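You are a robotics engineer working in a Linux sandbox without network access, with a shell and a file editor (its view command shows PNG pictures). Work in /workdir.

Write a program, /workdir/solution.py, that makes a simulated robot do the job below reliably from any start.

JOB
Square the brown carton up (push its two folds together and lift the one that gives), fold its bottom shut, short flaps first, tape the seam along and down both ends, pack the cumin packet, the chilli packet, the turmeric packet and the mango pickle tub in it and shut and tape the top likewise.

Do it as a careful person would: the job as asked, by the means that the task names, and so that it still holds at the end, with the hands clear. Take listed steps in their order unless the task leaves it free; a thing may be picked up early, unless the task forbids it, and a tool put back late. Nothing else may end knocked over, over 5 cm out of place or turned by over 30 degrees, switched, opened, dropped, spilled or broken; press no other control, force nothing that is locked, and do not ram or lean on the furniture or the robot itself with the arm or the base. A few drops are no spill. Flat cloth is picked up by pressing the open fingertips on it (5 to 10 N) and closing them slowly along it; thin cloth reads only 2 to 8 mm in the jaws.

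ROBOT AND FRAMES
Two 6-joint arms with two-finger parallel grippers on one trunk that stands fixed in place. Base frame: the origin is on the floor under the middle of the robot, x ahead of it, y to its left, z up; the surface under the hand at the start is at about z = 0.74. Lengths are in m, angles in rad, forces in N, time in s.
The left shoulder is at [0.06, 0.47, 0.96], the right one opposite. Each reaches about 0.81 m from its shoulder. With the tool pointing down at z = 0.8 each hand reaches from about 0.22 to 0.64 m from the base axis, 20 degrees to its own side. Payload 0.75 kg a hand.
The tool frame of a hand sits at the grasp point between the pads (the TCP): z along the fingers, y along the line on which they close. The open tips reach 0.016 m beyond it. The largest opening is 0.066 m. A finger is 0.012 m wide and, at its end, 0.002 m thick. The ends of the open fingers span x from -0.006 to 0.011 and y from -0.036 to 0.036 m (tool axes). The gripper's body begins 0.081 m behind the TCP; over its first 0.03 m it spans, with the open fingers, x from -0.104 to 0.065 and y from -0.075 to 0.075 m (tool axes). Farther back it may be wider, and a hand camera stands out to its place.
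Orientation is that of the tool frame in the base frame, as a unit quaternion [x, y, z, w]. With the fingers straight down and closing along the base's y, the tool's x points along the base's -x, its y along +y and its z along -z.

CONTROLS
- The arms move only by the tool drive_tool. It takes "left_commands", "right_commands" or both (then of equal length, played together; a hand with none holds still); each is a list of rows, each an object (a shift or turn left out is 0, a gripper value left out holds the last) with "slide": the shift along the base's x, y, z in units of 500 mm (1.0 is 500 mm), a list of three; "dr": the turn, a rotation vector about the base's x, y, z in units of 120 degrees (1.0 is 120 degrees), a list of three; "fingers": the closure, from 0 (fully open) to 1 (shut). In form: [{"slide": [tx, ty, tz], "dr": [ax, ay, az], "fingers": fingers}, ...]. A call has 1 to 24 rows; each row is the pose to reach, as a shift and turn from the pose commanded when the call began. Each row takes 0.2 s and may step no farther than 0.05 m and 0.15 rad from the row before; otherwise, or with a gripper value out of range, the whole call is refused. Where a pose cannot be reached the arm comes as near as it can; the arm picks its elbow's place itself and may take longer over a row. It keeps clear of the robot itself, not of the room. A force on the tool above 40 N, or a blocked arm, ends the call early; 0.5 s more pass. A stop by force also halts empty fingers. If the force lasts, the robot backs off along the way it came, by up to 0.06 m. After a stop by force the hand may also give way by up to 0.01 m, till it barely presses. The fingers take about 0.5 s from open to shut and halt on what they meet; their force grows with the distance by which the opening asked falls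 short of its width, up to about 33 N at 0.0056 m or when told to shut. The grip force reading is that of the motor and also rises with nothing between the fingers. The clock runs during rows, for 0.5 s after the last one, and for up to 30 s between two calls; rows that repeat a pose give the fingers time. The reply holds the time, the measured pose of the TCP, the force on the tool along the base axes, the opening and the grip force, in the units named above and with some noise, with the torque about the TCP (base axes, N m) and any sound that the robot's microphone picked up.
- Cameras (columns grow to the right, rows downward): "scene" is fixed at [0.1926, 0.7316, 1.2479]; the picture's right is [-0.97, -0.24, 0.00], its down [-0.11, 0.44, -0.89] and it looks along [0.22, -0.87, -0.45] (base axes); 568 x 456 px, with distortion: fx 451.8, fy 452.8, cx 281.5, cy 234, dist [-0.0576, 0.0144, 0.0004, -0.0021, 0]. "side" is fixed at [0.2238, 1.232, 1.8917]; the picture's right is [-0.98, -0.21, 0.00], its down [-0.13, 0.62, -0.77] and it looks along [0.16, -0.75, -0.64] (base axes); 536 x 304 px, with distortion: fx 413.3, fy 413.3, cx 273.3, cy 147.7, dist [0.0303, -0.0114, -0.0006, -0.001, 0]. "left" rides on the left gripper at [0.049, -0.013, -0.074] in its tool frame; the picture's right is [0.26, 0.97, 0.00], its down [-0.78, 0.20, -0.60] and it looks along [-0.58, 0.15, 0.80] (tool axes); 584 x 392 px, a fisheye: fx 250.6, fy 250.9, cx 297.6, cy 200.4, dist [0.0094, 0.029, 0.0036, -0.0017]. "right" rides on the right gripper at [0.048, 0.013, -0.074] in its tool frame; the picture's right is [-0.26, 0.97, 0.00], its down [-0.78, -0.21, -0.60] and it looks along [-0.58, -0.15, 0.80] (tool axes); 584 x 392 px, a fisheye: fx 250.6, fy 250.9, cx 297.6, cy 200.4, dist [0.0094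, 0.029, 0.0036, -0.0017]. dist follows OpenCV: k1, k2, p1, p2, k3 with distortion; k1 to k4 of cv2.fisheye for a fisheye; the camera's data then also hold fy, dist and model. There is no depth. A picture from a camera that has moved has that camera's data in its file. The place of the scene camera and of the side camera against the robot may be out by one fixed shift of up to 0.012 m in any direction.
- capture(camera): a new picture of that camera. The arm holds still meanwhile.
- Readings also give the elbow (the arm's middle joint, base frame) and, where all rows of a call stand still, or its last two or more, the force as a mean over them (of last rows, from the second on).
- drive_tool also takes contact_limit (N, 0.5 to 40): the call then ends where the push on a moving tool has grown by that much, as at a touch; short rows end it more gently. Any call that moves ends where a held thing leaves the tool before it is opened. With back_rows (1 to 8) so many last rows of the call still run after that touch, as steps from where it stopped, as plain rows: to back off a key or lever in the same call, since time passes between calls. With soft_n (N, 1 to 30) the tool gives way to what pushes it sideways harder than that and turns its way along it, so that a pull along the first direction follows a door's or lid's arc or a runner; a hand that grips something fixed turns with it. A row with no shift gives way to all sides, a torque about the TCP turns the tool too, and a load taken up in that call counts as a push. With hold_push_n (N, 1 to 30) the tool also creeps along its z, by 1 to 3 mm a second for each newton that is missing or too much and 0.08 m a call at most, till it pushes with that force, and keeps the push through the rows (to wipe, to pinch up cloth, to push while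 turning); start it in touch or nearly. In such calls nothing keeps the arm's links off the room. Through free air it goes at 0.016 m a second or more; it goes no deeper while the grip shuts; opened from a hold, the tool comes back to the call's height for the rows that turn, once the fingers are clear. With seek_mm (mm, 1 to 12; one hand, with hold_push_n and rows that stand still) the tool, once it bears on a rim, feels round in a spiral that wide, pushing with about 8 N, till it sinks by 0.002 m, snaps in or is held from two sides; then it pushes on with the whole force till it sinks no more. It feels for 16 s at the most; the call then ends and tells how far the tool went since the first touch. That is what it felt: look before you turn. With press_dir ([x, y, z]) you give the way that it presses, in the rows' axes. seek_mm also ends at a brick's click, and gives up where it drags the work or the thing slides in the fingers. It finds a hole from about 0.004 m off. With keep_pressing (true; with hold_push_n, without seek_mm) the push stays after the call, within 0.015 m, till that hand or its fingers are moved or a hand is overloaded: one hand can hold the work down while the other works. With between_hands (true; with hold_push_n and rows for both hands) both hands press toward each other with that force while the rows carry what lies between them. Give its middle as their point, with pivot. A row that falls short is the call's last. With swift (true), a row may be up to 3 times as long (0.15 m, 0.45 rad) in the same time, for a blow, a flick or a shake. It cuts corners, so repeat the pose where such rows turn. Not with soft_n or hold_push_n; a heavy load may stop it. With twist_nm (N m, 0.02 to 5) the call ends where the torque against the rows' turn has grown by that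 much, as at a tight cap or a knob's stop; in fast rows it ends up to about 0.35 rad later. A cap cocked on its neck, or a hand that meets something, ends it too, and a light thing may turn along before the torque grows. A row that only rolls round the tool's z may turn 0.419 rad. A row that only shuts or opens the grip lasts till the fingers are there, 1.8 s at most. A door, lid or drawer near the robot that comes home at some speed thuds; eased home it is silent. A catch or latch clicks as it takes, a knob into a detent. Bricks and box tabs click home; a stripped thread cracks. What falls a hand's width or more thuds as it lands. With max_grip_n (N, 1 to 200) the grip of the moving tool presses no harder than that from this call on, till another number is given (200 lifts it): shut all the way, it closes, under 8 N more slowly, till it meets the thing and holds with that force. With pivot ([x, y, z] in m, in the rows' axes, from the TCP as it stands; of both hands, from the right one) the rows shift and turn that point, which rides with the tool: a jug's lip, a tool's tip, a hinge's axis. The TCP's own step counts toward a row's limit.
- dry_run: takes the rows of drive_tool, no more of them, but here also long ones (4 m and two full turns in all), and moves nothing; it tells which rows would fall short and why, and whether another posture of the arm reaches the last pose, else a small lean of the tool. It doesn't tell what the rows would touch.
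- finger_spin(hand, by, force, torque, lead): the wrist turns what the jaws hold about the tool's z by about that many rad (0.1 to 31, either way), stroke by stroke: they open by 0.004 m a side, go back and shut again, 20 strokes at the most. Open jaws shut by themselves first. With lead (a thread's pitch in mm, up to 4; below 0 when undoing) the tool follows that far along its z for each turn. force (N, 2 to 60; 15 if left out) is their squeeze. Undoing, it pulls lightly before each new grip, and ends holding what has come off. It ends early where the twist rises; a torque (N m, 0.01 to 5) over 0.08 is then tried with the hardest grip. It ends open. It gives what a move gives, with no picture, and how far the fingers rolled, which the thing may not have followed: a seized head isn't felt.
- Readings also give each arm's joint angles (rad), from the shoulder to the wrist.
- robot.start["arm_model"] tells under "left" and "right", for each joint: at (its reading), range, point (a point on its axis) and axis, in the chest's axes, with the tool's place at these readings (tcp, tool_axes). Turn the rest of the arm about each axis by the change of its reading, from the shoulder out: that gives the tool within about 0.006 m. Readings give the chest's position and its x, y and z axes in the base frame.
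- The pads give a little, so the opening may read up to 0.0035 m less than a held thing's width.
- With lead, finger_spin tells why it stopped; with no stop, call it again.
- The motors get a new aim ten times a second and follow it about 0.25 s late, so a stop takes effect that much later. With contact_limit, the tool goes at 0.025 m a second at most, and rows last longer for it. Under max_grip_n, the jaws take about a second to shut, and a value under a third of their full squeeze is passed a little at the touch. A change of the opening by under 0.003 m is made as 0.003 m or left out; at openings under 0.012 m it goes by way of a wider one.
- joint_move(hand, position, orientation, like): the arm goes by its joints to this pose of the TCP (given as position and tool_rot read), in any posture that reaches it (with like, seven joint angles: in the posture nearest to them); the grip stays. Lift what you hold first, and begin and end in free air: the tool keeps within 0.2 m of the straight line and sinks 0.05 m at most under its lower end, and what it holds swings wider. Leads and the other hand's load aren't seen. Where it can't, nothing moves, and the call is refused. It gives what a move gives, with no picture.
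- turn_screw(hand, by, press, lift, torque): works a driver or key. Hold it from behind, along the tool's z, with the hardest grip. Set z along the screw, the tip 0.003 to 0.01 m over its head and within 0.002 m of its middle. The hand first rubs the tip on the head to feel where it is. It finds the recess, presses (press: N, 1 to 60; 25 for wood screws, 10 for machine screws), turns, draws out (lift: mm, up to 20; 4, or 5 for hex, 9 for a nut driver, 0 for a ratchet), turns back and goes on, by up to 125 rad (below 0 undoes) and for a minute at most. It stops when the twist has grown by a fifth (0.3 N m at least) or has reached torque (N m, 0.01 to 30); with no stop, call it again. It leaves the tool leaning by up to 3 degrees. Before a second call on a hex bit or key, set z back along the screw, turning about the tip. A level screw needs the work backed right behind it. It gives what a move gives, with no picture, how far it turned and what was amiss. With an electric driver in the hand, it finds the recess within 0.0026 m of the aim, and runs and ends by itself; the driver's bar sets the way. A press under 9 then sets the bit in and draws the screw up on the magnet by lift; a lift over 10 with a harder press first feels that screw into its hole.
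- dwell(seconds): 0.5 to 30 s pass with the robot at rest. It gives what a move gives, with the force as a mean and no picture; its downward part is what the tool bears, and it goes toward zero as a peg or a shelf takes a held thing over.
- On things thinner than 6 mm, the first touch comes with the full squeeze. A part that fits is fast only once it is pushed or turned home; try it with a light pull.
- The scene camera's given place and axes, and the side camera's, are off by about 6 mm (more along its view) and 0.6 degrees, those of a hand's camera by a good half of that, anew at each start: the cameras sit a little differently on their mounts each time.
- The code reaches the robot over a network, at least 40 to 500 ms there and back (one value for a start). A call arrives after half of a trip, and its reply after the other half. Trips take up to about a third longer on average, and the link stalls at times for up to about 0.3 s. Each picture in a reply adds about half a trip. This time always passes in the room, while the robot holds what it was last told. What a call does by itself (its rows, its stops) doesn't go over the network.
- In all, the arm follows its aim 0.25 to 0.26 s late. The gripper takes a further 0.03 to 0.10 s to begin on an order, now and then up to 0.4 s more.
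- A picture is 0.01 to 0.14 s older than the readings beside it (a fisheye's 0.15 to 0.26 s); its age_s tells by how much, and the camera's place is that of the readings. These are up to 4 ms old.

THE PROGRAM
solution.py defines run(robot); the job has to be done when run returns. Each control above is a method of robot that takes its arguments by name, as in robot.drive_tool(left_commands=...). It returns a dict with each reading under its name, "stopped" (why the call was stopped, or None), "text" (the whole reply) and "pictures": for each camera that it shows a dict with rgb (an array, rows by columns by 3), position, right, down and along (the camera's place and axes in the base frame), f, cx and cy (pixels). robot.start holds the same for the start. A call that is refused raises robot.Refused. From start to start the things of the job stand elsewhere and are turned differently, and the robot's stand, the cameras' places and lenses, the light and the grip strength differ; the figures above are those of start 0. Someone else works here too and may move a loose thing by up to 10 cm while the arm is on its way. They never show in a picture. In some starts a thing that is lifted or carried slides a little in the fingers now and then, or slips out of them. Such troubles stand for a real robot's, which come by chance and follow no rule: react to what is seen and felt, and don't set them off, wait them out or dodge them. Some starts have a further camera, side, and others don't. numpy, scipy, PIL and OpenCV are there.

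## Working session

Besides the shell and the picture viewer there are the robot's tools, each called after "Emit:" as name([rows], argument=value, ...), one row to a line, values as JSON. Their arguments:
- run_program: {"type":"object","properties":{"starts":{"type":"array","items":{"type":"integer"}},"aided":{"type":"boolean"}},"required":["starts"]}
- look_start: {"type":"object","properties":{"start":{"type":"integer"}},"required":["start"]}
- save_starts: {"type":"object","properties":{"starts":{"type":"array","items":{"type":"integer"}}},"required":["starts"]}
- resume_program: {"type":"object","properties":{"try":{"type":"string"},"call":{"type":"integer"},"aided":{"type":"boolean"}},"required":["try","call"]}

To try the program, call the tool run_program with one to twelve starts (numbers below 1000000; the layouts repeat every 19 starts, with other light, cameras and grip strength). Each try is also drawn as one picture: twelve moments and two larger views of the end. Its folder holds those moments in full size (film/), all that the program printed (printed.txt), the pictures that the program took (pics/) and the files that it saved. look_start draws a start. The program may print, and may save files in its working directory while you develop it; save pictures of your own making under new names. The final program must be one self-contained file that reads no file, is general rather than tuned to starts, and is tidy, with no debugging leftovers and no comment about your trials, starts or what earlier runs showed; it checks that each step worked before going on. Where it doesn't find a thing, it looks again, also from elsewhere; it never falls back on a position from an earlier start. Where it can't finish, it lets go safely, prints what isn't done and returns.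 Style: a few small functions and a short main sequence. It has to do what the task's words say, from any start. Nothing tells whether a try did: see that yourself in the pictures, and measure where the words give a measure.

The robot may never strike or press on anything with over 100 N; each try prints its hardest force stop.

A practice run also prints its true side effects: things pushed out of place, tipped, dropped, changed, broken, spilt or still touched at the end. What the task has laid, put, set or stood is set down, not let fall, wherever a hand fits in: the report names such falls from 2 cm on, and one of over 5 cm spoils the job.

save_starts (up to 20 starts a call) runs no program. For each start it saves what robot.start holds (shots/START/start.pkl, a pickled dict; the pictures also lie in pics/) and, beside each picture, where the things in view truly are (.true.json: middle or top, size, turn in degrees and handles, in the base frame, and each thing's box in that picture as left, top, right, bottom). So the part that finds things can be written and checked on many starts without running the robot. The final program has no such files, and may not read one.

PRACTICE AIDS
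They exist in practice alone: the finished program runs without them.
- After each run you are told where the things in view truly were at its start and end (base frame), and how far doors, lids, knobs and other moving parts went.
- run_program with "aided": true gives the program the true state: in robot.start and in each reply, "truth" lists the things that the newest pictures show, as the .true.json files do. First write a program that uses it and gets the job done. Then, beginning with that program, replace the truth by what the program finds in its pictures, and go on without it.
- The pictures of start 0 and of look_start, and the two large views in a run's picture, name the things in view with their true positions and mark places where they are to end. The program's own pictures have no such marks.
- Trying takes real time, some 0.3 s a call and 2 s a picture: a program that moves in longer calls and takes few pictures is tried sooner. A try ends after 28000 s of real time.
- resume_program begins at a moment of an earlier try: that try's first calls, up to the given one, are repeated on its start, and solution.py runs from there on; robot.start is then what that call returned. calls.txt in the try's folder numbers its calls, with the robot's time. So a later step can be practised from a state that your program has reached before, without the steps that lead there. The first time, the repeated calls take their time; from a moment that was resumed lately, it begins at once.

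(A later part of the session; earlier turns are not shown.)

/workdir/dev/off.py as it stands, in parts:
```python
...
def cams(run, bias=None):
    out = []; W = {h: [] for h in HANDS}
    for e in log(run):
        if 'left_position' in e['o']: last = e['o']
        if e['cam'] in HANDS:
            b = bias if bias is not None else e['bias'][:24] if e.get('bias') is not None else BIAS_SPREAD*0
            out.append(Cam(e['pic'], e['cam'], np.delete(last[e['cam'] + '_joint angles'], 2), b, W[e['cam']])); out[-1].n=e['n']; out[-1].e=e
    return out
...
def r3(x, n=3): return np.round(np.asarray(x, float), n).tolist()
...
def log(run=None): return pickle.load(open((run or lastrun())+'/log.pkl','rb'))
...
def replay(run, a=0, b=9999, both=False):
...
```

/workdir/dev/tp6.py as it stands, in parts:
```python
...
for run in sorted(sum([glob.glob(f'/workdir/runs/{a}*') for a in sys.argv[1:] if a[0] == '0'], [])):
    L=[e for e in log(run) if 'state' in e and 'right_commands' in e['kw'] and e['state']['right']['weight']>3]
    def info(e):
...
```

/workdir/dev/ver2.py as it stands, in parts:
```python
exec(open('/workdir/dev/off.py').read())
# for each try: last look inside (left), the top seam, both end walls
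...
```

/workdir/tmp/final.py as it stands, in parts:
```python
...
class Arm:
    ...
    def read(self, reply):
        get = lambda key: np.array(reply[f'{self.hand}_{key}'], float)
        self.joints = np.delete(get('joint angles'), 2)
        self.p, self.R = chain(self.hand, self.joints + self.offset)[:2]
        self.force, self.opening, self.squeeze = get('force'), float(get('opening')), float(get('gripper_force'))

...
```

View /workdir/tmp/m.png

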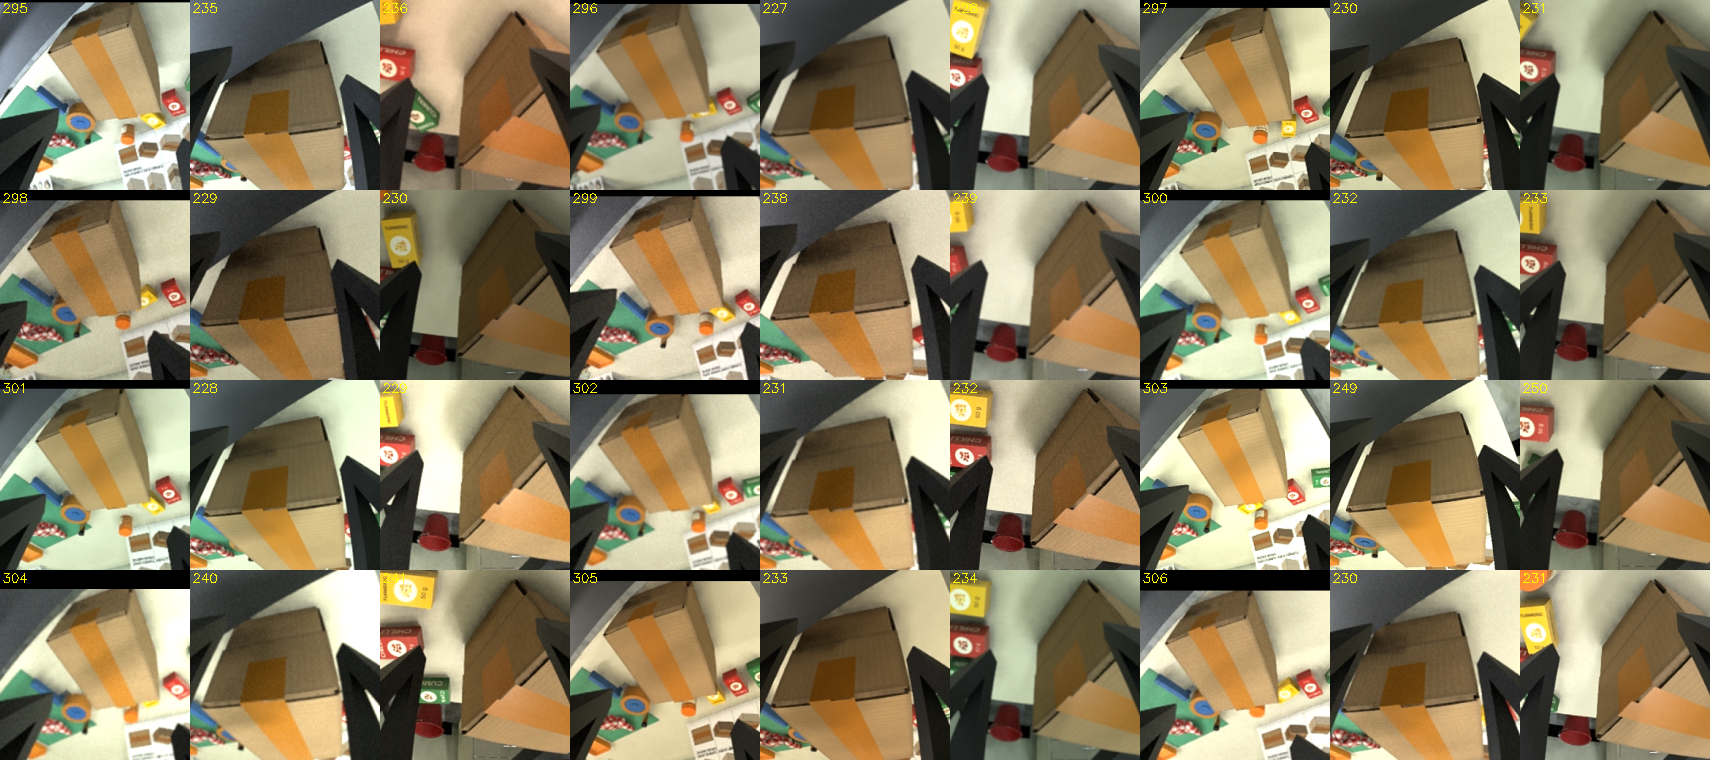

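```bash
cd /workdir; cat src/10_motion.py src/50_closing.py; cat mk.sh; cat dev/x3.py; ls dev
```

```text
"""Squares a carton up, tapes its bottom, packs four goods in it and tapes its top, with two soft arms.

Things are found by fitting their shapes to the hand cameras' pictures. Each step is looked at afterwards and
repeated if it did not work. The main sequence is STEPS, at the end of the file.
"""
from collections import namedtuple
from contextlib import suppress
from copy import copy
from functools import partial
from itertools import cycle, product

import cv2
import numpy as np
from scipy.linalg import block_diag
from scipy.spatial import cKDTree
from scipy.spatial.transform import Rotation

HANDS = ('left', 'right')
TABLE = 0.74
X, Y, Z = np.eye(3)


class Failed(Exception):
    """A step that could not be done."""


class Stopped(Failed):
    """A move that ended early: it was blocked, or the hand lost what it held."""


# ---------------------------------------------------------------- geometry

def unit(v):
    v = np.asarray(v, float)
    return v / np.linalg.norm(v, axis=-1, keepdims=True)


def turn(axis, degrees):
    return Rotation.from_rotvec(np.radians(degrees) * np.asarray(axis, float)).as_matrix()


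def rotmat(v):
    return Rotation.from_rotvec(v).as_matrix()


def rotvec(R):
    return Rotation.from_matrix(R).as_rotvec()


def frame(z, y):
    """Tool axes with the fingers along z, closing along y."""
    z = unit(z)
    y = unit(y - z * np.dot(y, z))
    return np.column_stack([np.cross(y, z), y, z])


def wrap(angle):
    return (angle + np.pi) % (2 * np.pi) - np.pi


# ---------------------------------------------------------------- arm model

SIDE = {'left': -1.0, 'right': 1.0}
UPPER, UPPER_BEND, FOREARM, HAND = 0.30585, 0.19595, 0.3, 0.1997
JOINT_LOW = np.array([-3.05, -1.81, 0.22, -3.05, -1.83, -3.05])
JOINT_HIGH = np.array([3.05, 1.22, 3.10, 3.05, 2.19, 3.05])
JOINT_STEP = np.array([0.08, 0.09, 0.1, 0.14, 0.13, 0.14])
JOINT_PLAY = np.array([0.0044, 0.012, 0.009, 0.003, 0.003, 0.005])
JOINT_SAG = np.array([0.0, 0.044, 0.023, 0.066, 0.054, 0.017])
JOINT_STIFFNESS = np.array([68.0, 220.0, 260.0, 120.0, 150.0, 40.0])

# The errors to be found for each hand: its camera's shift and turn on the mount, and the offsets of the joints.
BIAS = {'left': slice(0, 12), 'right': slice(12, 24)}
BIAS_SPREAD = np.repeat([0.003, 0.005, 0.02, 0.045] * 2, 3)


def shoulder(hand):
    return np.array([0.06, -0.47 * SIDE[hand], 0.96])


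def about_z(a):
    c, s = np.cos(a), np.sin(a)
    return np.array([[c, -s, 0], [s, c, 0], [0, 0, 1.0]])


def about_y(a):
    c, s = np.cos(a), np.sin(a)
    return np.array([[c, 0, s], [0, 1.0, 0], [-s, 0, c]])


def chain(hand, q):
    """Tool pose, and the axis and a point of each joint."""
    s, base = SIDE[hand], shoulder(hand)
    waist = about_z(s * q[0])
    elbow = base + UPPER * (waist @ about_y(q[1] + UPPER_BEND))[:, 2]
    forearm = waist @ about_y(q[1] + q[2])
    wrist = elbow + FOREARM * forearm[:, 2]
    rolled = forearm @ about_z(s * q[3])
    R = rolled @ about_y(q[4]) @ about_z(s * q[5])
    axes = np.array([s * Z, waist[:, 1], waist[:, 1], s * forearm[:, 2], rolled[:, 1], s * R[:, 2]])
    return wrist + HAND * R[:, 2], R, axes, np.array([base, base, elbow, wrist, wrist, wrist])


def joints_for(hand, p, R, like=None):
    """Joint angles for a tool pose (nearest to like), or None if it is too far."""
    s, w = SIDE[hand], p - HAND * R[:, 2] - shoulder(hand)
    heading, out = np.arctan2(w[1], w[0]), np.hypot(w[0], w[1])
    cosine = (w @ w - UPPER ** 2 - FOREARM ** 2) / (2 * UPPER * FOREARM)
    if abs(cosine) > 1:
        return None
    bend = np.arccos(cosine)
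    lean = np.arctan2(out, w[2]) - np.arctan2(FOREARM * np.sin(bend), UPPER + FOREARM * cosine)
    M = (about_z(heading) @ about_y(lean + bend)).T @ R
    roll, spin = np.arctan2(M[1, 2], M[0, 2]), np.arctan2(M[2, 1], -M[2, 0])
    pitch = np.arccos(np.clip(M[2, 2], -1, 1))
    arm = [s * heading, lean - UPPER_BEND, bend + UPPER_BEND]
    q = np.array(arm + [s * roll, pitch, s * spin])
    like = np.array(arm + [0, 0.3, 0]) if like is None else like
    return min((q, other_wrist(q)), key=lambda q: np.abs(q - like).sum())


def in_reach(hand, p, R, reach=0.585):
    """The pose, drawn level toward the shoulder as far as the arm needs."""
    w = p - HAND * R[:, 2] - shoulder(hand)
    return p - unit(w * [1, 1, 0]) * max(0, np.hypot(*w[:2]) - np.sqrt(reach ** 2 - w[2] ** 2)), R


def other_wrist(q):
    return np.array([*q[:3], wrap(q[3] + np.pi), -q[4], wrap(q[5] + np.pi)])


def joint_margin(q):
    return -1.0 if q is None else np.minimum(q - JOINT_LOW, JOINT_HIGH - q).min()


def straightened(hand, a, b, count):
    """Postures from a to b in which the wrist's joints turn evenly and the tool keeps to a straight line."""
    path = np.linspace(a, b, count + 1)[1:]
    for q, wanted in zip(path, np.linspace(chain(hand, a)[0], chain(hand, b)[0], count + 1)[1:]):
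        for _ in range(6):
            p, _, axes, points = chain(hand, q)
            J = np.cross(axes[:3], p - points[:3])
            q[:3] += np.linalg.solve(J @ J.T + 0.002 * np.eye(3), J @ (wanted - p))
            q[:] = np.clip(q, JOINT_LOW + [0, 0, 0.2, 0, 0, 0], JOINT_HIGH)
    return path


def sag(hand, q):
    """How far the joints give under the hand's weight."""
    _, R, axes, points = chain(hand, q)
    weight_at = points[3] + 0.1 * R[:, 2] - 0.012 * R[:, 0]
    return JOINT_SAG * np.einsum('ij,ij->i', np.cross(weight_at - points, -Z), axes)


def give(hand, q, push, at):
    """How far the joints give when a point of the tool pushes with this force."""
    p, R, axes, points = chain(hand, q)
    return np.einsum('ij,ij->i', np.cross(p + R @ at - points, push), axes) / JOINT_STIFFNESS


class Arm:
    """Turns wanted tool poses into commands that allow for the joints' play and sag."""

    def __init__(self, hand, reply):
        self.hand, self.offset, self.shut = hand, np.zeros(6), False
        self.read(reply)
        self.play = np.zeros(6)
        self.carry()
        self.rest()

    def carry(self, weight=0.0, centre=0 * Z, tip=0 * Z):
        """Notes the weight in the hand, where it acts and with which point it pushes (tool axes)."""
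        self.weight, self.centre, self.tip = weight, centre, tip

    def droop(self, q):
        return sag(self.hand, q) - give(self.hand, q, self.weight * Z, self.centre)

    def read(self, reply):
        get = lambda key: np.array(reply[f'{self.hand}_{key}'], float)
        self.joints = np.delete(get('joint angles'), 2)
        self.p, self.R = chain(self.hand, self.joints + self.offset)[:2]
        self.force, self.opening, self.squeeze = get('force'), float(get('opening')), float(get('gripper_force'))

    def correct(self, offset):
        """Takes new errors of the joints' readings; the arm stays where it is."""
        self.q, self.offset = self.q + offset - self.offset, offset
        self.p, self.R = chain(self.hand, self.joints + offset)[:2]
        self.aim = (*self.pose_at(self.q)[:2], self.aim[2])

    def rest(self):
        """Takes the pose that is read as the wanted one."""
        self.shift, self.twist = np.zeros(3), np.eye(3)
        self.aim, self.q = (self.p, self.R, np.zeros(3)), self.joints + self.offset
        self.sent = chain(self.hand, self.joints - self.droop(self.q))[:2]

    def solve(self, p, R, like):
        """Joint angles for a pose, or for the nearest one if it is just out of reach."""
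        nearest = in_reach(self.hand, p + self.shift, self.twist @ R, 0.6)
        if not np.linalg.norm(nearest[0] - p - self.shift) < 0.03:
            raise Failed(f'the {self.hand} hand cannot reach {np.round(p, 3)}')
        return joints_for(self.hand, *nearest, like)

    def rows_to(self, p, R):
        """How many rows the joints need for a short step."""
        return int(np.clip(np.ceil((np.abs(self.solve(p, R, self.q) - self.q) / JOINT_STEP).max() / 1.5), 1, 8))

    def command(self, p, R, push):
        self.aim, q = (p, R, push), self.solve(p, R, self.q)
        self.play = np.clip(self.play + 5 * (q - self.q), -JOINT_PLAY, JOINT_PLAY)
        self.q = q
        return chain(self.hand, q - self.offset + self.play - self.droop(q) + give(self.hand, q, push, self.tip))[:2]

    def posture(self, p, R, bend):
        """Joint angles for a pose, the wrist bent to the side that bend's sign gives."""
        q = self.solve(p, R, self.q)
        return other_wrist(q) if q[4] * bend < 0 else q

    def pose_at(self, q):
        p, R = chain(self.hand, q)[:2]
        return p - self.shift, self.twist.T @ R, np.zeros(3)

    def learn(self):
        """Takes what a move through free air fell short into the next commands."""
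        self.shift = self.shift + self.aim[0] - self.p
        if np.linalg.norm(self.shift) > 0.023:
            self.shift, self.twist = np.zeros(3), np.eye(3)
            raise Stopped(f'something was in the way of the {self.hand} hand')
        self.twist = rotmat(np.clip(rotvec(self.aim[1] @ self.R.T @ self.twist), -0.12, 0.12))
        q = joints_for(self.hand, self.aim[0] + self.shift, self.twist @ self.aim[1], self.q)
        self.q = self.q if q is None else q


class Rig:
    """Both arms and the cameras."""

    def __init__(self, robot):
        self.robot, self.reply, self.heard = robot, robot.start, ''
        self.arm = {hand: Arm(hand, robot.start) for hand in HANDS}
        self.whites = {hand: [] for hand in HANDS}
        self.bias, self.certainty = np.zeros(len(BIAS_SPREAD)), np.diag(BIAS_SPREAD ** -2.0)

    def calibrate(self, bias, certainty):
        self.bias, self.certainty = bias, certainty
        for hand, arm in self.arm.items():
            arm.correct(bias[BIAS[hand]][6:])

    def take(self, reply):
        self.reply = reply
        for arm in self.arm.values():
            arm.read(reply)

    def send(self, poses, fingers, options):
        rows = {}
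        for hand, path in poses.items():
            p0, R0 = self.arm[hand].sent
            rows[f'{hand}_commands'] = [dict(slide=((p - p0) / 0.5).tolist(), dr=(rotvec(R @ R0.T) / np.radians(120)).tolist())
                                        for p, R in path]
            if hand in fingers:
                closures = np.atleast_1d(fingers[hand])
                self.arm[hand].shut = closures[-1] == 1
                for row, closure in zip(rows[f'{hand}_commands'], np.linspace(closures[0], closures[-1], len(path))):
                    row['fingers'] = float(closure)
        self.take(self.robot.drive_tool(**rows, **options))
        self.heard += self.reply['text'].partition('heard:')[2].split('\n')[0]
        for hand, path in poses.items():
            self.arm[hand].sent = path[-1]

    def follow(self, paths, fingers={}, free=True, **options):
        """Plays equally long lists of close poses; free tells that they end in free air."""
        poses = {hand: [] for hand in paths}
        for k in range(len(next(iter(paths.values())))):
            count = max(self.arm[hand].rows_to(*path[k][:2]) for hand, path in paths.items())
            for hand, path in paths.items():
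                poses[hand] += [self.arm[hand].command(*pose) for pose in between(self.arm[hand].aim, path[k], count)]
        poses = subdivide(poses, {hand: self.arm[hand].sent for hand in poses})
        for k in range(0, len(next(iter(poses.values()))), 24):
            self.send({hand: path[k:k + 24] for hand, path in poses.items()}, fingers, options)
            if self.reply['stopped']:
                for hand in poses:
                    self.arm[hand].rest()
                raise Stopped(self.reply['stopped'])
        for hand in paths if free else ():
            self.arm[hand].learn()

    def move(self, left=None, right=None, fingers={}, step=0.035, spin=0.11, **options):
        """Straight moves through poses (position, axes[, push]); None keeps the last; two hands go in step."""
        ways = {hand: way for hand, way in zip(HANDS, (left, right)) if way}
        last = {hand: self.arm[hand].aim for hand in ways}
        paths = {hand: [] for hand in ways}
        for k in range(max(map(len, ways.values()))):
            goal = {hand: [old if new is None else np.asarray(new, float)
                           for old, new in zip(last[hand], (*way[min(k, len(way) - 1)], np.zeros(3)))]
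                    for hand, way in ways.items()}
            count = max(steps_between(last[hand], goal[hand], step, spin) for hand in ways)
            for hand in ways:
                paths[hand] += between(last[hand], goal[hand], count)
            last = goal
        self.follow(paths, fingers, **options)

    def travel(self, left=None, right=None, fingers={}, **options):
        """Like move, but the wrist's joints turn evenly: for changes of posture in free air."""
        ways = {hand: way for hand, way in zip(HANDS, (left, right)) if way}
        last = {hand: self.arm[hand].q for hand in ways}
        paths = {hand: [] for hand in ways}
        for k in range(max(map(len, ways.values()))):
            goal = {hand: self.arm[hand].posture(*way[min(k, len(way) - 1)][:2], last[hand][4]) for hand, way in ways.items()}
            count = max(1, *(int(np.ceil((np.abs(goal[hand] - last[hand]) / JOINT_STEP).max())) for hand in ways))
            for hand in ways:
                paths[hand] += [self.arm[hand].pose_at(q) for q in straightened(hand, last[hand], goal[hand], count)]
            last = goal
        self.follow(paths, fingers, **options)

    def go(self, hand, *way, fingers=None, **options):
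        self.move(**{hand: way or [(None, None)]}, fingers={} if fingers is None else {hand: fingers}, **options)

    def look(self, hand):
        picture = self.robot.capture(camera=hand)['pictures'][hand]
        return Camera(picture, hand, self.arm[hand].joints, self.bias, self.whites[hand])


def steps_between(a, b, step, spin):
    far = max(np.linalg.norm(b[0] - a[0]) / step, np.linalg.norm(rotvec(b[1] @ a[1].T)) / spin,
              *(np.linalg.norm(new - old) / 5 for old, new in zip(a[2:], b[2:])))
    return max(1, int(np.ceil(far - 1e-6)))


def between(a, b, count):
    v = rotvec(b[1] @ a[1].T)
    return [(a[0] + (b[0] - a[0]) * t, rotmat(v * t) @ a[1], *(old + (new - old) * t for old, new in zip(a[2:], b[2:])))
            for t in np.arange(1, count + 1) / count]


def subdivide(paths, last):
    """Splits the rows that are longer than the controller takes."""
    out = {hand: [] for hand in paths}
    for k in range(len(next(iter(paths.values())))):
        count = max(steps_between(last[hand], path[k], 0.049, 0.147) for hand, path in paths.items())
        for hand, path in paths.items():
            out[hand] += between(last[hand], path[k], count)
        last = {hand: path[k] for hand, path in paths.items()}
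    return out


def leaning(toward, degrees):
    """Tool axes with the fingers pointing down and so many degrees toward a level direction, the hand camera behind."""
    side = np.cross(Z, toward)
    return turn(side, -degrees) @ frame(-Z, side)


def tip_at(point, R):
    """The pose with the middle of the fingertips at a point."""
    return np.asarray(point) - R @ [0.0025, 0, 0.016], R


def touching(point, R, normal, opening=0.0):
    """The pose in which the fingertips just touch a plane at a point."""
    return tip_at(point + normal * (np.abs(normal @ R[:, :2]) @ [0.0075, opening / 2 + 0.003]), R)


def both(pose, *steps):
    """The ways of the two hands through pose(hand, *step)."""
    return [[pose(hand, *step) for step in steps] for hand in HANDS]


def park(rig, *hands):
    ways = {hand: [([0.30, -SIDE[hand] * 0.30, 1.04], leaning(X, 0))] for hand in hands}
    rig.travel(**ways, fingers=dict.fromkeys(hands, 0))


def draw_back(rig, hand, height):
    """Draws a hand back along its fingers and lifts it to a height at least."""
    arm = rig.arm[hand]
    back = arm.p - arm.R[:, 2] * 0.04
    rig.go(hand, (back, arm.R), in_reach(hand, np.maximum(back, [-1, -1, height]), arm.R), free=False, step=0.02)


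def withdraw(rig):
    """Eases both hands, lets go of what they hold and takes them clear."""
    fingers = {hand: 0 for hand, arm in rig.arm.items() if arm.opening > 0.001}
    with suppress(Failed):
        rig.move(*[[(arm.p, None)] for arm in rig.arm.values()], fingers, free=False, max_grip_n=200)
    for hand, arm in rig.arm.items():
        arm.carry()
        with suppress(Failed):
            draw_back(rig, hand, 1.02)
        arm.rest()


# ---------------------------------------------------------------- folding the flaps

def fold_short_flaps(rig, box):
    """With the seam across the table, bends both short flaps well past level, so that they stay nearly shut."""
    def pose(hand, angle, off=0.0, radius=0.05):
        s, inward = SIDE[hand], box.axes[:, 0] * SIDE[hand]
        point, normal = box.flap(2 + int(s), angle, radius, s * 0.02)
        lean = np.interp(angle, [0, 45, 125], [42, 36, 22])
        R = turn(box.axes[:, 0], -12) @ turn(np.cross(Z, inward), -lean) @ frame(-Z, box.axes[:, 0])
        return *touching(point + normal * off, R, normal), -normal * 3 * (off == 0)

    rig.travel(*both(pose, (0, 0.04, 0.11)), fingers=dict(left=1, right=1))
    rig.move(*both(pose, (0, 0.018)))
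    rig.move(*both(pose, *[(angle,) for angle in np.linspace(5, 130, 9)]), free=False, step=0.013)
    rig.robot.dwell(seconds=8)
    rig.move(*both(pose, (105,), (85,), (68, 0.004), (60, 0.03), (60, 0.08)), free=False, step=0.02)
    box.flaps[[1, 3]] = 76


def fold_far_flap(rig, box, pincher):
    """One hand holds the short flaps level while the other bends the far long flap over them."""
    holder, inward = HANDS[pincher == 'left'], box.axes[:, 0] * SIDE[pincher]

    def hold(up):
        return in_reach(holder, *tip_at(box.at(0, 0.028, up), leaning(-box.axes[:, 1], 4) @ turn(Z, 180)))

    def pinch(angle, depth):
        point, normal = box.flap(0, angle, 0.058)
        return tip_at(point - normal * CARD / 2 - inward * (0.101 - depth), frame(inward, normal * SIDE[pincher]))

    rig.travel(**{holder: [hold(0.1)], pincher: [pinch(0, -0.07)]}, fingers=dict(left=0, right=0))
    rig.move(**{holder: [hold(0.045)], pincher: [pinch(0, -0.02)]})
    rig.go(holder, hold(-0.018), free=False, step=0.01)
    rig.go(pincher, pinch(0, 0.018), step=0.015)
    rig.go(pincher, fingers=1, free=False)
    rig.go(pincher, *[pinch(angle, 0.018) for angle in (15, 30, 45)], free=False, spin=0.09)
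    rig.go(holder, hold(0.09), free=False)
    rig.go(pincher, *[pinch(angle, 0.018) for angle in (60, 78)], free=False, spin=0.09)
    rig.robot.dwell(seconds=5)
    rig.go(pincher, *[pinch(angle, 0.018) for angle in (60, 45)], free=False)
    rig.go(pincher, fingers=0.7, free=False)
    rig.go(pincher, pinch(45, -0.05), free=False)
    rig.go(pincher, (rig.arm[pincher].p + Z * 0.1, None), free=False)
    box.flaps[:] = 42, 88, 0, 88


def swing(rig, box, goal, by):
    """The left hand takes the upright near or left flap and slides the carton to the goal, turning it by so many degrees."""
    def pose(share, up):
        Q = turn(Z, box.yaw + 90 + by * share)
        grip = box.at(z=up) + (goal - box.middle) * share + Q @ X * (WIDTH + CARD) / 2
        return in_reach('left', grip, Q @ leaning(-Y, 10))

    park(rig, 'right')
    rig.travel([pose(0, 0.115)], fingers=dict(left=0.2))
    rig.go('left', pose(0, 0.055), step=0.015)
    rig.go('left', fingers=1, free=False)
    rig.go('left', *[pose(share, 0.057) for share in np.linspace(0.1, 1, 10)], free=False, step=0.015, spin=0.08)
    rig.go('left', fingers=0.3, free=False)
    rig.go('left', pose(1, 0.12))
    box.moved(goal, box.yaw + by)


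def fold_long_flaps(rig, box):
    """With the seam pointing away, one right finger presses its flap shut and the other backs the wall against the left hand."""
    def left(angle, off=0.0, push=0.0, radius=0.063):
        point, normal = box.flap(2, angle, radius - angle / 12000)
        return *touching(point + normal * off, leaning(-box.axes[:, 1], 46), normal), -normal * push

    def right(angle, off=0.0, down=0.0, inward=0.0, radius=0.056):
        point, normal = box.flap(0, angle, radius)
        R = box.axes @ turn(X, 30) @ leaning(X, 8)
        return *tip_at(point + normal * (off + 0.001) - R[:, 1] * 0.033, R), box.axes @ [0, inward, -down]

    rig.travel([left(0, 0.04, radius=0.11)], [right(20, 0.05, radius=0.11)], fingers=dict(left=1, right=0))
    rig.move([left(0, 0.015)], [right(30, 0.015)])
    rig.go('right', *[right(angle) for angle in (40, 55, 70, 85)], right(90, 0, 18), free=False, step=0.014)
    angles = range(0, 91, 15)
    rig.move([left(angle, 0, 6) for angle in angles], [right(90, 0, 18, 7 * np.cos(np.radians(angle))) for angle in angles],
             free=False, step=0.012)
    rig.move([left(90, 0, 10)], [right(90, 0, 10)], free=False)
    rig.robot.dwell(seconds=6)
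    rig.move(*[[pose(70), pose(50, 0.008), pose(40, 0.06)] for pose in (left, right)], free=False, step=0.02)
    box.flaps[:] = 52, 88, 52, 88


def over_seam(box, up):
    """The left hand over the near end of the seam, its camera looking along it."""
    return touching(box.at(-0.08, 0, 0.002 + up), leaning(box.axes[:, 0], 25), Z, 0.066)


def hold_seam(rig, box):
    """The left hand's open fingers press both long flaps down at the near end."""
    rig.travel([over_seam(box, 0.09)], fingers=dict(left=0))
    rig.go('left', over_seam(box, 0.06))
    rig.go('left', over_seam(box, 0.008), (*over_seam(box, 0), -Z * 18), free=False, step=0.012)
    box.flaps[:] = 90


def hold_edge(rig, box):
    """The left hand leaves the seam to the tape and holds the carton down by its left flap."""
    def pose(up):
        return touching(box.at(0, 0.06, 0.003 + up), box.axes @ turn(X, -40) @ leaning(X, 10), Z)

    p = rig.arm['left'].p + Z * 0.02
    rig.go('left', (p, None), free=False)
    rig.go('left', (p + box.axes @ [0, 0.08, 0.02], None), pose(0.03), fingers=1)
    rig.go('left', pose(0.005), (*pose(0), -Z * 14), step=0.01, free=False)


#!/bin/bash
# mk.sh [-r RUN CALL]... files...
cd /workdir; RES="RESUMES = {}"
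while [ "$1" = "-r" ]; do RES="$RES
$(python3 - "$2" "$3" <<'PY'
import sys,pickle,base64,glob
n=int(sys.argv[2]); L=pickle.load(open(f'runs/{sys.argv[1]}/log.pkl','rb'))
e=[e for e in L if e['n']<=n and 'state' in e][-1]; t=[x['o']['time_s'] for x in L if x['n']<=n and 'time_s' in x['o']][-1]
print(f"RESUMES[{t}] = ({n}, {base64.b64encode(pickle.dumps((e['state'],e['memo'],e['TRUTH'])))!r})")
PY
)"; shift 3; done
{ cat src/[0-8]*.py dev/dbg.py dev/aid.py "$@"; echo "$RES"; } > solution.py; python3 -m py_compile solution.py; date
_sight = sight_gun
def sight_gun(rig, gun):
    SC.clear(); ok = _sight(rig, gun); _state(rig); t = ''
    if TRUTH.get('blue tape gun', {}).get('n', -1) >= NCALL[0] - 1:
        d, a, b = true_seat(TRUTH, rig.arm['right']); tip = gun.hold.T @ (ROLLER - gun.grip) - (turn(Y, -d) @ HOLD).T @ (ROLLER - GRIP - [a, 0, b])
        t = f"true {ri([d, a * 1000, b * 1000])} roller err {ri(gun.hold @ tip * 1000)}"
    note('SIGHT', r3(max(SC), 2), 'seen', ri([np.degrees(rotvec(HOLD @ gun.hold.T)[1]), *(gun.grip - GRIP)[::2] * 1000]), t)
    return ok
def trial(job): steps(job)
_ts = tape_shows; TS = []
def tape_shows(*a): o = _ts(*a); TS.append(o); return o
def _w(name):
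    f = globals()[name]
    def g(*a): TS.clear(); o = f(*a); note('  contrast', r3(TS, 2)); return o
    globals()[name] = g
_w('seam_is_taped'); _w('ends_are_taped')
aid.py
audit.py
base0.py
cal.py
cal2.py
cal3.py
cam.py
contr.py
dbg.py
e1.py
e10.py
e11.py
e12.py
e13.py
e14.py
e15.py
e16.py
e17.py
e18.py
e19.py
e2.py
e20.py
e21.py
e22.py
e23.py
e24.py
e25.py
e26.py
e27.py
e28.py
e29.py
e3.py
e4.py
e5.py
e6.py
e7.py
e8.py
e9.py
ends.py
f1.py
f2.py
f3.py
f4.py
fake.py
fit_sag.py
full.py
g1.py
g2.py
geo.py
h.py
h2.py
inbox.py
ins2.py
ins3.py
ins4.py
ins5.py
ip.py
ip2.py
kin.py
kp.py
lat.py
lint.py
mont.py
n1.py
n2.py
off.py
p4.py
pl.py
pl2.py
plans.py
pv.py
reach.py
rig.py
s1.py
s2.py
s3.py
s4.py
s5.py
s6.py
seat.py
sg.py
sg2.py
sg3.py
sg4.py
sight.py
so.py
so2.py
so3.py
sub.py
sw.py
tints.py
tp.py
tp2.py
tp3.py
tp4.py
tp5.py
tp6.py
tp7.py
ver.py
ver2.py
x1.py
x2.py
x3.py
x3b.py
```

```bash
cd /workdir; sed -n 38,60p runs/083_start304/calls.txt | tr '\n' ';'; echo; sed -n 100,175p runs/083_start303/calls.txt | tr '\n' ';' | sed 's/drive_tool/d/g; s/capture/c/g'; grep -l "arm was blocked" runs/0[678]*/printed.txt | while read f; do echo $f; grep "blocked" $f | cut -c1-120; done;  grep -H "passed its limit" runs/0[678]*/printed.txt | cut -c1-150
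```

```text
38 57.7 s drive_tool;39 58.7 s drive_tool;40 59.7 s drive_tool;41 60.6 s drive_tool;42 62.0 s drive_tool;43 65.3 s drive_tool;44 68.7 s drive_tool;45 71.1 s drive_tool;46 71.2 s capture;47 71.3 s capture;48 75.0 s drive_tool;49 75.9 s drive_tool;50 76.9 s drive_tool;51 78.9 s drive_tool;52 80.1 s drive_tool;53 82.5 s drive_tool;54 82.5 s capture;55 82.7 s capture;56 87.6 s drive_tool;57 88.8 s drive_tool;58 89.6 s drive_tool;59 90.4 s drive_tool;60 91.2 s drive_tool;
100 188.7 s d;101 189.9 s d;102 192.1 s d;103 193.4 s d;104 194.6 s d;105 197.2 s d;106 198.7 s d;107 200.9 s d;108 206.6 s dwell;109 209.2 s d;110 210.7 s d;111 212.0 s d;112 214.0 s d;113 218.8 s d;114 219.0 s c;115 219.4 s c;116 225.9 s d;117 228.2 s d;118 229.4 s d;119 231.6 s d;120 232.9 s d;121 233.9 s d;122 236.4 s d;123 238.0 s d;124 240.1 s d;125 245.9 s dwell;126 247.9 s d;127 249.1 s d;128 250.2 s d;129 251.6 s d;130 256.4 s d;131 256.7 s c;132 257.0 s c;133 261.1 s d;134 265.6 s d;135 267.2 s d;136 268.6 s d;137 274.3 s d;138 276.2 s d;139 278.3 s d;140 279.4 s d;141 282.2 s d;142 282.4 s c;143 282.8 s c;144 287.2 s d;145 288.3 s d;146 291.5 s d;147 295.1 s d;148 296.3 s d;149 303.0 s dwell;150 305.4 s d;151 308.8 s d;152 309.1 s c;153 309.4 s c;154 314.6 s d;155 314.8 s c;156 315.2 s c;157 318.9 s d;158 323.7 s d;159 326.0 s d;160 326.2 s c;161 328.1 s d;162 329.5 s d;163 330.9 s d;164 335.5 s d;165 339.1 s d;166 341.6 s d;167 342.6 s d;168 345.1 s d;169 347.4 s d;170 348.9 s d;171 349.2 s c;172 351.4 s d;173 352.3 s d;174 356.1 s d;175 357.5 s d;runs/066_start246/printed.txt
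fold the first long flap: stopped in row 6 (right hand): the arm was blocked; the commanded pose is now the measured one
runs/077_start265/printed.txt
fold the first long flap: stopped in row 6 (right hand): the arm was blocked; the commanded pose is now the measured one
runs/082_start284/printed.txt
fold the first long flap: stopped in row 6 (right hand): the arm was blocked; the commanded pose is now the measured one
runs/083_start303/printed.txt
fold the first long flap: stopped in row 6 (right hand): the arm was blocked; the commanded pose is now the measured one
runs/062_start214/printed.txt:square the carton up: stopped in row 3 (right hand): the force on the tool passed its limit at 40 N (the readings are fr
runs/065_start231/printed.txt:Stopped('stopped in row 1 (right hand): the force on the tool passed its limit at 40 N (the readings are from after the 
runs/065_start232/printed.txt:fold the first long flap: stopped in row 7 (left hand): the force on the tool passed its limit at 40 N (the readings are
runs/065_start232/printed.txt:fold the first long flap: stopped in row 7 (left hand): the force on the tool passed its limit at 40 N (the readings are
runs/065_start232/printed.txt:fold the first long flap: stopped in row 7 (left hand): the force on the tool passed its limit at 40 N (the readings are
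runs/065_start244/printed.txt:Stopped('stopped in row 1 (right hand): the force on the tool passed its limit at 40 N (the readings are from after the 
runs/077_start266/printed.txt:tape the seam: stopped in row 6 (right hand): the force on the tool passed its limit at 46 N (the readings are from afte
runs/080_start262/printed.txt:tape the seam: stopped in row 1 (right hand): the force on the tool passed its limit at 48 N (the readings are from afte
runs/082_start286/printed.txt:slide the flat carton: stopped in row 2 (right hand): the force on the tool passed its limit at 40 N (the readings are f
runs/083_start304/printed.txt:slide the flat carton: stopped in row 2 (left hand): the force on the tool passed its limit at 40 N (the readings are fr
```

```bash
cd /workdir; cat > tmp/q.py <<'E'
exec(open('/workdir/dev/off.py').read())
run='/workdir/runs/077_start265'
L=log(run)
n=[e['n'] for e in L if 'o' in e and e['o'].get('stopped') and 'blocked' in e['o']['stopped']]
print(n)
replay(run,n[0]-10,n[0]+4,both=True)
for e in L:
    if n[0]-2<=e['n']<=n[0] and 'right_joint angles' in e['o']: print(e['n'], r3(e['o']['right_joint angles'],2), r3(e['o']['right_elbow']), r3(e['o']['right_position']), len(e['kw'].get('right_commands',[])), r3(e['o']['left_position']))
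E
python3 tmp/q.py | cut -c1-260
```

```text
Traceback (most recent call last):
  File "/workdir/tmp/q.py", line 3, in <module>
    L=log(run)
  File "<string>", line 82, in log
FileNotFoundError: [Errno 2] No such file or directory: '/workdir/runs/077_start265/log.pkl'
```

```bash
cd /workdir; ls runs/066_start246 runs/077_start265; sed -i 's#077_start265#066_start246#' tmp/q.py;  python3 tmp/q.py | cut -c1-260; sed -n 1,200p dev/dbg.py | head -90; cat dev/aid.py dev/full.py
```

```text
runs/066_start246:
calls.txt
film
film.png
log.pkl
note.txt
pics
printed.txt
say.txt
solution.py

runs/077_start265:
calls.txt
film
film.png
pics
printed.txt
solution.py
[113]
#104 L [0.289,0.008,1.032] e[0,-2,-4] F[-6,14,-4] o66 R [0.398,-0.179,0.972] e[-3,5,-2] F[1,0,3] o66 C[0.239,0.011,0.866] -89 90 lb=78 rb=77 
#105 L [0.289,0.008,0.977] e[-2,0,-1] F[7,-16,0] o66 R [0.398,-0.129,0.972] e[2,-2,0] F[-8,-4,2] o66 C[0.239,0.011,0.866] -89 90 lb=78 rb=77 
#106 L [0.289,0.008,0.914] e[-1,-3,4] F[1,-1,5] o66 R [0.398,-0.129,0.972] e[3,-2,0] F[-6,-3,2] o66 C[0.24,0.012,0.866] -90 90 lb=95 rb=102 
#107 L [0.289,0.008,0.914] e[-1,-3,4] F[0,-1,5] o66 R [0.398,-0.091,0.972] e[2,0,0] F[-8,-5,2] o66 C[0.24,0.012,0.866] -90 90 lb=96 rb=103 
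#108 L [0.289,0.008,0.914] e[-2,-2,2] F[0,2,4] o66 R [0.398,-0.091,0.972] e[2,0,-1] F[0,-2,0] o2 C[0.24,0.012,0.866] -89 90 lb=96 rb=104 
#109 L [0.289,0.008,0.914] e[-2,-2,1] F[-1,0,4] o66 R [0.358,-0.091,0.955] e[3,-2,3] F[3,1,5] o3 C[0.239,0.013,0.866] -91 89 bb=41 lb=97 rb=105 
#110 L [0.289,0.008,1.022] e[-2,-2,1] F[-7,14,-4] o66 R [0.358,-0.091,0.955] e[1,-1,4] F[2,0,5] o3 C[0.238,0.014,0.866] -91 89 bb=41 lb=84 
#111 L [0.289,0.008,1.022] e[-2,-2,1] F[-7,13,-4] o66 R [0.343,-0.091,0.928] e[1,-1,5] F[3,0,4] o3 C[0.238,0.014,0.866] -91 89 bb=75 
#113 L [0.289,0.008,1.022] e[-1,-2,1] F[-4,8,-4] o66 R [0.356,-0.091,0.957] e[0,0,0] F[0,0,1] o2 C[0.235,0.015,0.867] -90 90 bb=45 lb=85 stopped in row 6 (right hand): the arm was blocked; the commanded pose is now the measured one
#114 L [0.289,0.006,1.023] e[0,0,4] F[-5,15,-4] o66 R [0.356,-0.091,0.957] e[0,0,-1] F[2,0,-6] o66 C[0.236,0.014,0.866] -90 90 bb=43 lb=84 
#115 L [0.282,0.014,1.067] e[3,-1,2] F[8,-16,6] o66 R [0.356,-0.091,0.957] e[0,0,-1] F[1,0,-6] o66 C[0.236,0.014,0.866] -90 90 bb=43 lb=84 
#116 L [0.285,0.014,1.069] e[-1,0,0] F[8,-16,5] o66 R [0.356,-0.131,1.02] e[2,-1,-2] F[-1,0,-6] o66 C[0.236,0.014,0.866] -90 90 bb=43 lb=84 
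#117 L [0.231,0.136,1.139] e[-3,3,7] F[4,-7,6] o66 R [0.231,-0.121,1.139] e[-1,-1,9] F[0,0,-5] o66 C[0.236,0.014,0.866] -90 90 bb=43 lb=84 
111 [0.5, 0.48, 0.0, 2.17, 2.24, 1.35, -0.91] [0.228, -0.377, 1.198] [0.388, -0.114, 0.952] 7 [0.284, 0.008, 1.023]
112 [0.5, 0.48, 0.0, 2.17, 2.24, 1.35, -0.92] [0.228, -0.377, 1.198] [0.387, -0.114, 0.95] 0 [0.285, 0.007, 1.023]
113 [0.49, 0.42, 0.0, 2.12, 2.18, 1.31, -0.24] [0.217, -0.387, 1.209] [0.398, -0.112, 0.978] 6 [0.285, 0.008, 1.023]
# ---- development logging (never part of the final program)
import pickle, traceback, sys, base64
def say(*a):
    with open('say.txt', 'a') as f: print(*a, file=f)
def note(*a):
    say(*a)
    with open("note.txt", "a") as f: print(f'#{NCALL[0]}', *a, file=f)
def r3(x, n=3): return np.round(np.asarray(x, float), n).tolist()
def ri(x): return str(np.int32(np.round(x)).tolist()).replace(' ', '')
RIG = []; JOB = []; LOG = []; TRUTH = {}; NCALL = [0]; MEMO = {}
def _note(o):
    for t in o.get('truth') or []: TRUTH[t['name'].replace('brown carton ', '')] = dict(t, n=NCALL[0])
def flaps(): return ' '.join(f"{''.join(w[0] for w in k.split()[:2])}={v['now']:.0f}" for k, v in sorted(TRUTH.items()) if 'now' in v and v['n'] >= NCALL[0] - 1 and abs(v['now']) > 3.5 and abs(v['now'] - 90) > 3.5 and k not in ('back wall', 'right wall'))
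def tline():
    c = TRUTH.get('brown carton')
    return f"C{ri(np.array(c['centre']) * 1000)} {c['yaw']:.0f} {c.get('tilt')} " + flaps() if c else ''
class Spy:
    def __init__(s, robot): s.r = robot; s.start = robot.start; s.Refused = robot.Refused; _note(robot.start)
    def __getattr__(s, name):
        def call(**kw):
            o = getattr(s.r, name)(**kw); NCALL[0] += 1; _note(o)
            LOG.append(dict(n=NCALL[0], name=name, kw=kw, o={k: v for k, v in o.items() if k not in ('pictures', 'truth')}, pic=(o.get('pictures') or {}).get(kw.get('camera')), cam=kw.get('camera'), bias=RIG[0].bias, TRUTH=dict(TRUTH)))
            return o
        return call
_follow = Rig.follow
def _logged(s, paths, fingers={}, free=True, **options):
    aims = {h: v[-1] for h, v in paths.items()}; n0 = len(s.heard); fr = sys._getframe(1)
    while fr.f_code.co_name in ('move', 'go', 'travel', 'roll', 'f2'): fr = fr.f_back
    try: _follow(s, paths, fingers, free, **options)
    finally:
        line = f"#{NCALL[0]} {s.reply['time_s']:.0f}s {fr.f_code.co_name}"
        for h, (p, R, *_) in aims.items():
            a = s.arm[h]; line += f" {h[0].upper()}{ri(p * 1000)} e{ri((a.p - p) * 1000)} {np.degrees(np.linalg.norm(rotvec(a.R @ R.T))):.0f}d F{ri(a.force)} o{a.opening*1000:.0f}"
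        _state(s); say(line, tline(), s.heard[n0:], s.reply['stopped'] or '')
        if s.heard[n0:] or s.reply['stopped']: note(fr.f_code.co_name, s.heard[n0:], s.reply['stopped'] or '')
Rig.follow = _logged
def _state(rig):
    if not LOG: return
    LOG[-1]['state'] = {h: dict(a.__dict__) for h, a in rig.arm.items()}; MEMO['bias'] = rig.bias, rig.certainty; MEMO['whites'] = rig.whites
    MEMO['job'] = {k: (type(v).__name__, v.__dict__) for k, v in JOB[0].__dict__.items() if isinstance(v, Thing)}
    LOG[-1]['memo'] = pickle.dumps(MEMO)
def true_pose(th):
    get = lambda k: TRUTH[k] if k in TRUTH and TRUTH[k]['n'] >= NCALL[0] - 1 else None
    if isinstance(th, LyingCarton):
        t = get('brown carton'); return t and [*t['centre'][:2], t['yaw'] + 90]
    if isinstance(th, Carton):
        f, b, t = get('brown carton'), get('back wall'), get('inside')
        if f and b: return [*(np.array(f['centre']) + b['centre'])[:2] / 2, f['yaw']]
        return t and [*t['top'][:2], t['yaw']]
    t = get('blue tape gun' if th.name == 'tape gun' else th.name)
    return t and [*t['centre'][:2], t['yaw'] + 90 * ('packet' in th.name)]
SC = []; _rough, _fit, _rec = rough_pose, fit, recognise
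def rough_pose(*a): o = _rough(*a); SC.append(o[0]); return o
def fit(*a, **k):
    o = _fit(*a, **k); SC.append(o[1])
    if k.get('learn'): note('calibrated', r3(o[0]), r3(o[1], 2), *[ri(RIG[0].bias[BIAS[h]] * np.repeat([1000, 57.3, 57.3, 57.3], 3)) for h in HANDS])
    return o
def recognise(rig, th, cams, *a, **k):
    SC.clear(); m0, y0 = th.middle, th.yaw; ok = _rec(rig, th, cams, *a, **k); t = true_pose(th); _state(rig)
    note(th.name.split()[0], 'ok' if ok else 'NOT FOUND', r3(SC, 2), ri([*th.middle[:2] * 1000, th.yaw]), 'vs expected', ri([*(th.middle - m0)[:2] * 1000, (th.yaw - y0 + 90) % 180 - 90]),
         'err ' + ri([*(th.middle[:2] - t[:2]) * 1000, (th.yaw - t[2] + 90) % 180 - 90]) if t else '', ri(th.flaps) if hasattr(th, 'flaps') else '', ri(th.corner) if hasattr(th, 'corner') else '', flaps() if th.name == 'carton' else '')
    return ok
def _wrap(name):
    f = globals()[name]
    def g(*a, **k): o = f(*a, **k); note(name, o); return o
    globals()[name] = g
for _n in ('along_inside', 'seam_is_taped', 'ends_are_taped'): _wrap(_n)
def steps(job, first=0, last=99):
    for k, (name, step) in enumerate(STEPS.items()):
        if first <= k <= last: note('=====', k, name, f"{job.rig.reply['time_s']:.0f}s"); step(job); dump()
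    if last == 99: park(job.rig, *HANDS); note('===== END', f"{job.rig.reply['time_s']:.0f}s")
def dump(): pickle.dump(LOG, open('log.pkl', 'wb'))
def run(robot):
    RESUME = RESUMES and robot.start.get('time_s', 1) > 0 and RESUMES[min(RESUMES, key=lambda t: abs(t - robot.start['time_s']))]
    if RESUME: NCALL[0] = RESUME[0]
    rig = Rig(Spy(robot)); RIG.append(rig); job = Job(rig); JOB.append(job)
    if RESUME:
        st, memo, truth = pickle.loads(base64.b64decode(RESUME[1]))
        MEMO.update(pickle.loads(memo))
        for k, v in truth.items(): TRUTH.setdefault(k, v)
        for h, d in st.items(): rig.arm[h].__dict__.update(d)
        rig.bias, rig.certainty = MEMO['bias']; rig.whites = MEMO.get('whites', rig.whites)
        for k, (cls, d) in MEMO['job'].items(): o = object.__new__(globals()[cls]); o.__dict__.update(d); setattr(job, k, o)
        if 'left_position' in robot.start: rig.take(robot.start)
    try: trial(job)
    except Exception as e: note('EXC', repr(e), [f.name for f in traceback.extract_tb(e.__traceback__)][2:]); print(repr(e))
    dump()
def true_roller(T, R):
    t = T['blue tape gun']; c, h = np.array(t['centre']), np.array(t['handles'][0])
    d, v, x = unit(c - h), unit([0.094, 0.017, 0]), np.zeros(2)
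    def axes(x): return R @ turn(Z, x[0]) @ HOLD.T @ turn(Y, x[1])
    for _ in range(6):
        f = axes(x) @ v; J = np.column_stack([(axes(x + e) @ v - f) for e in np.eye(2)]); x = x + np.linalg.lstsq(J, d - f, rcond=None)[0]
    G = axes(x); true_roller.pry = x
    return c + G @ ROLLER, G
def true_seat(T, arm):
    p, G = true_roller(T, arm.R); g = (arm.R @ HOLD.T).T @ G; G = arm.R @ HOLD.T @ turn(Y, np.degrees(np.arctan2(-g[2, 0], g[0, 0])))
    s = ROLLER + G.T @ (arm.p - p) - GRIP
    return np.degrees(np.arctan2(-g[2, 0], g[0, 0])), s[0], s[2]
def trial(job): steps(job)
```

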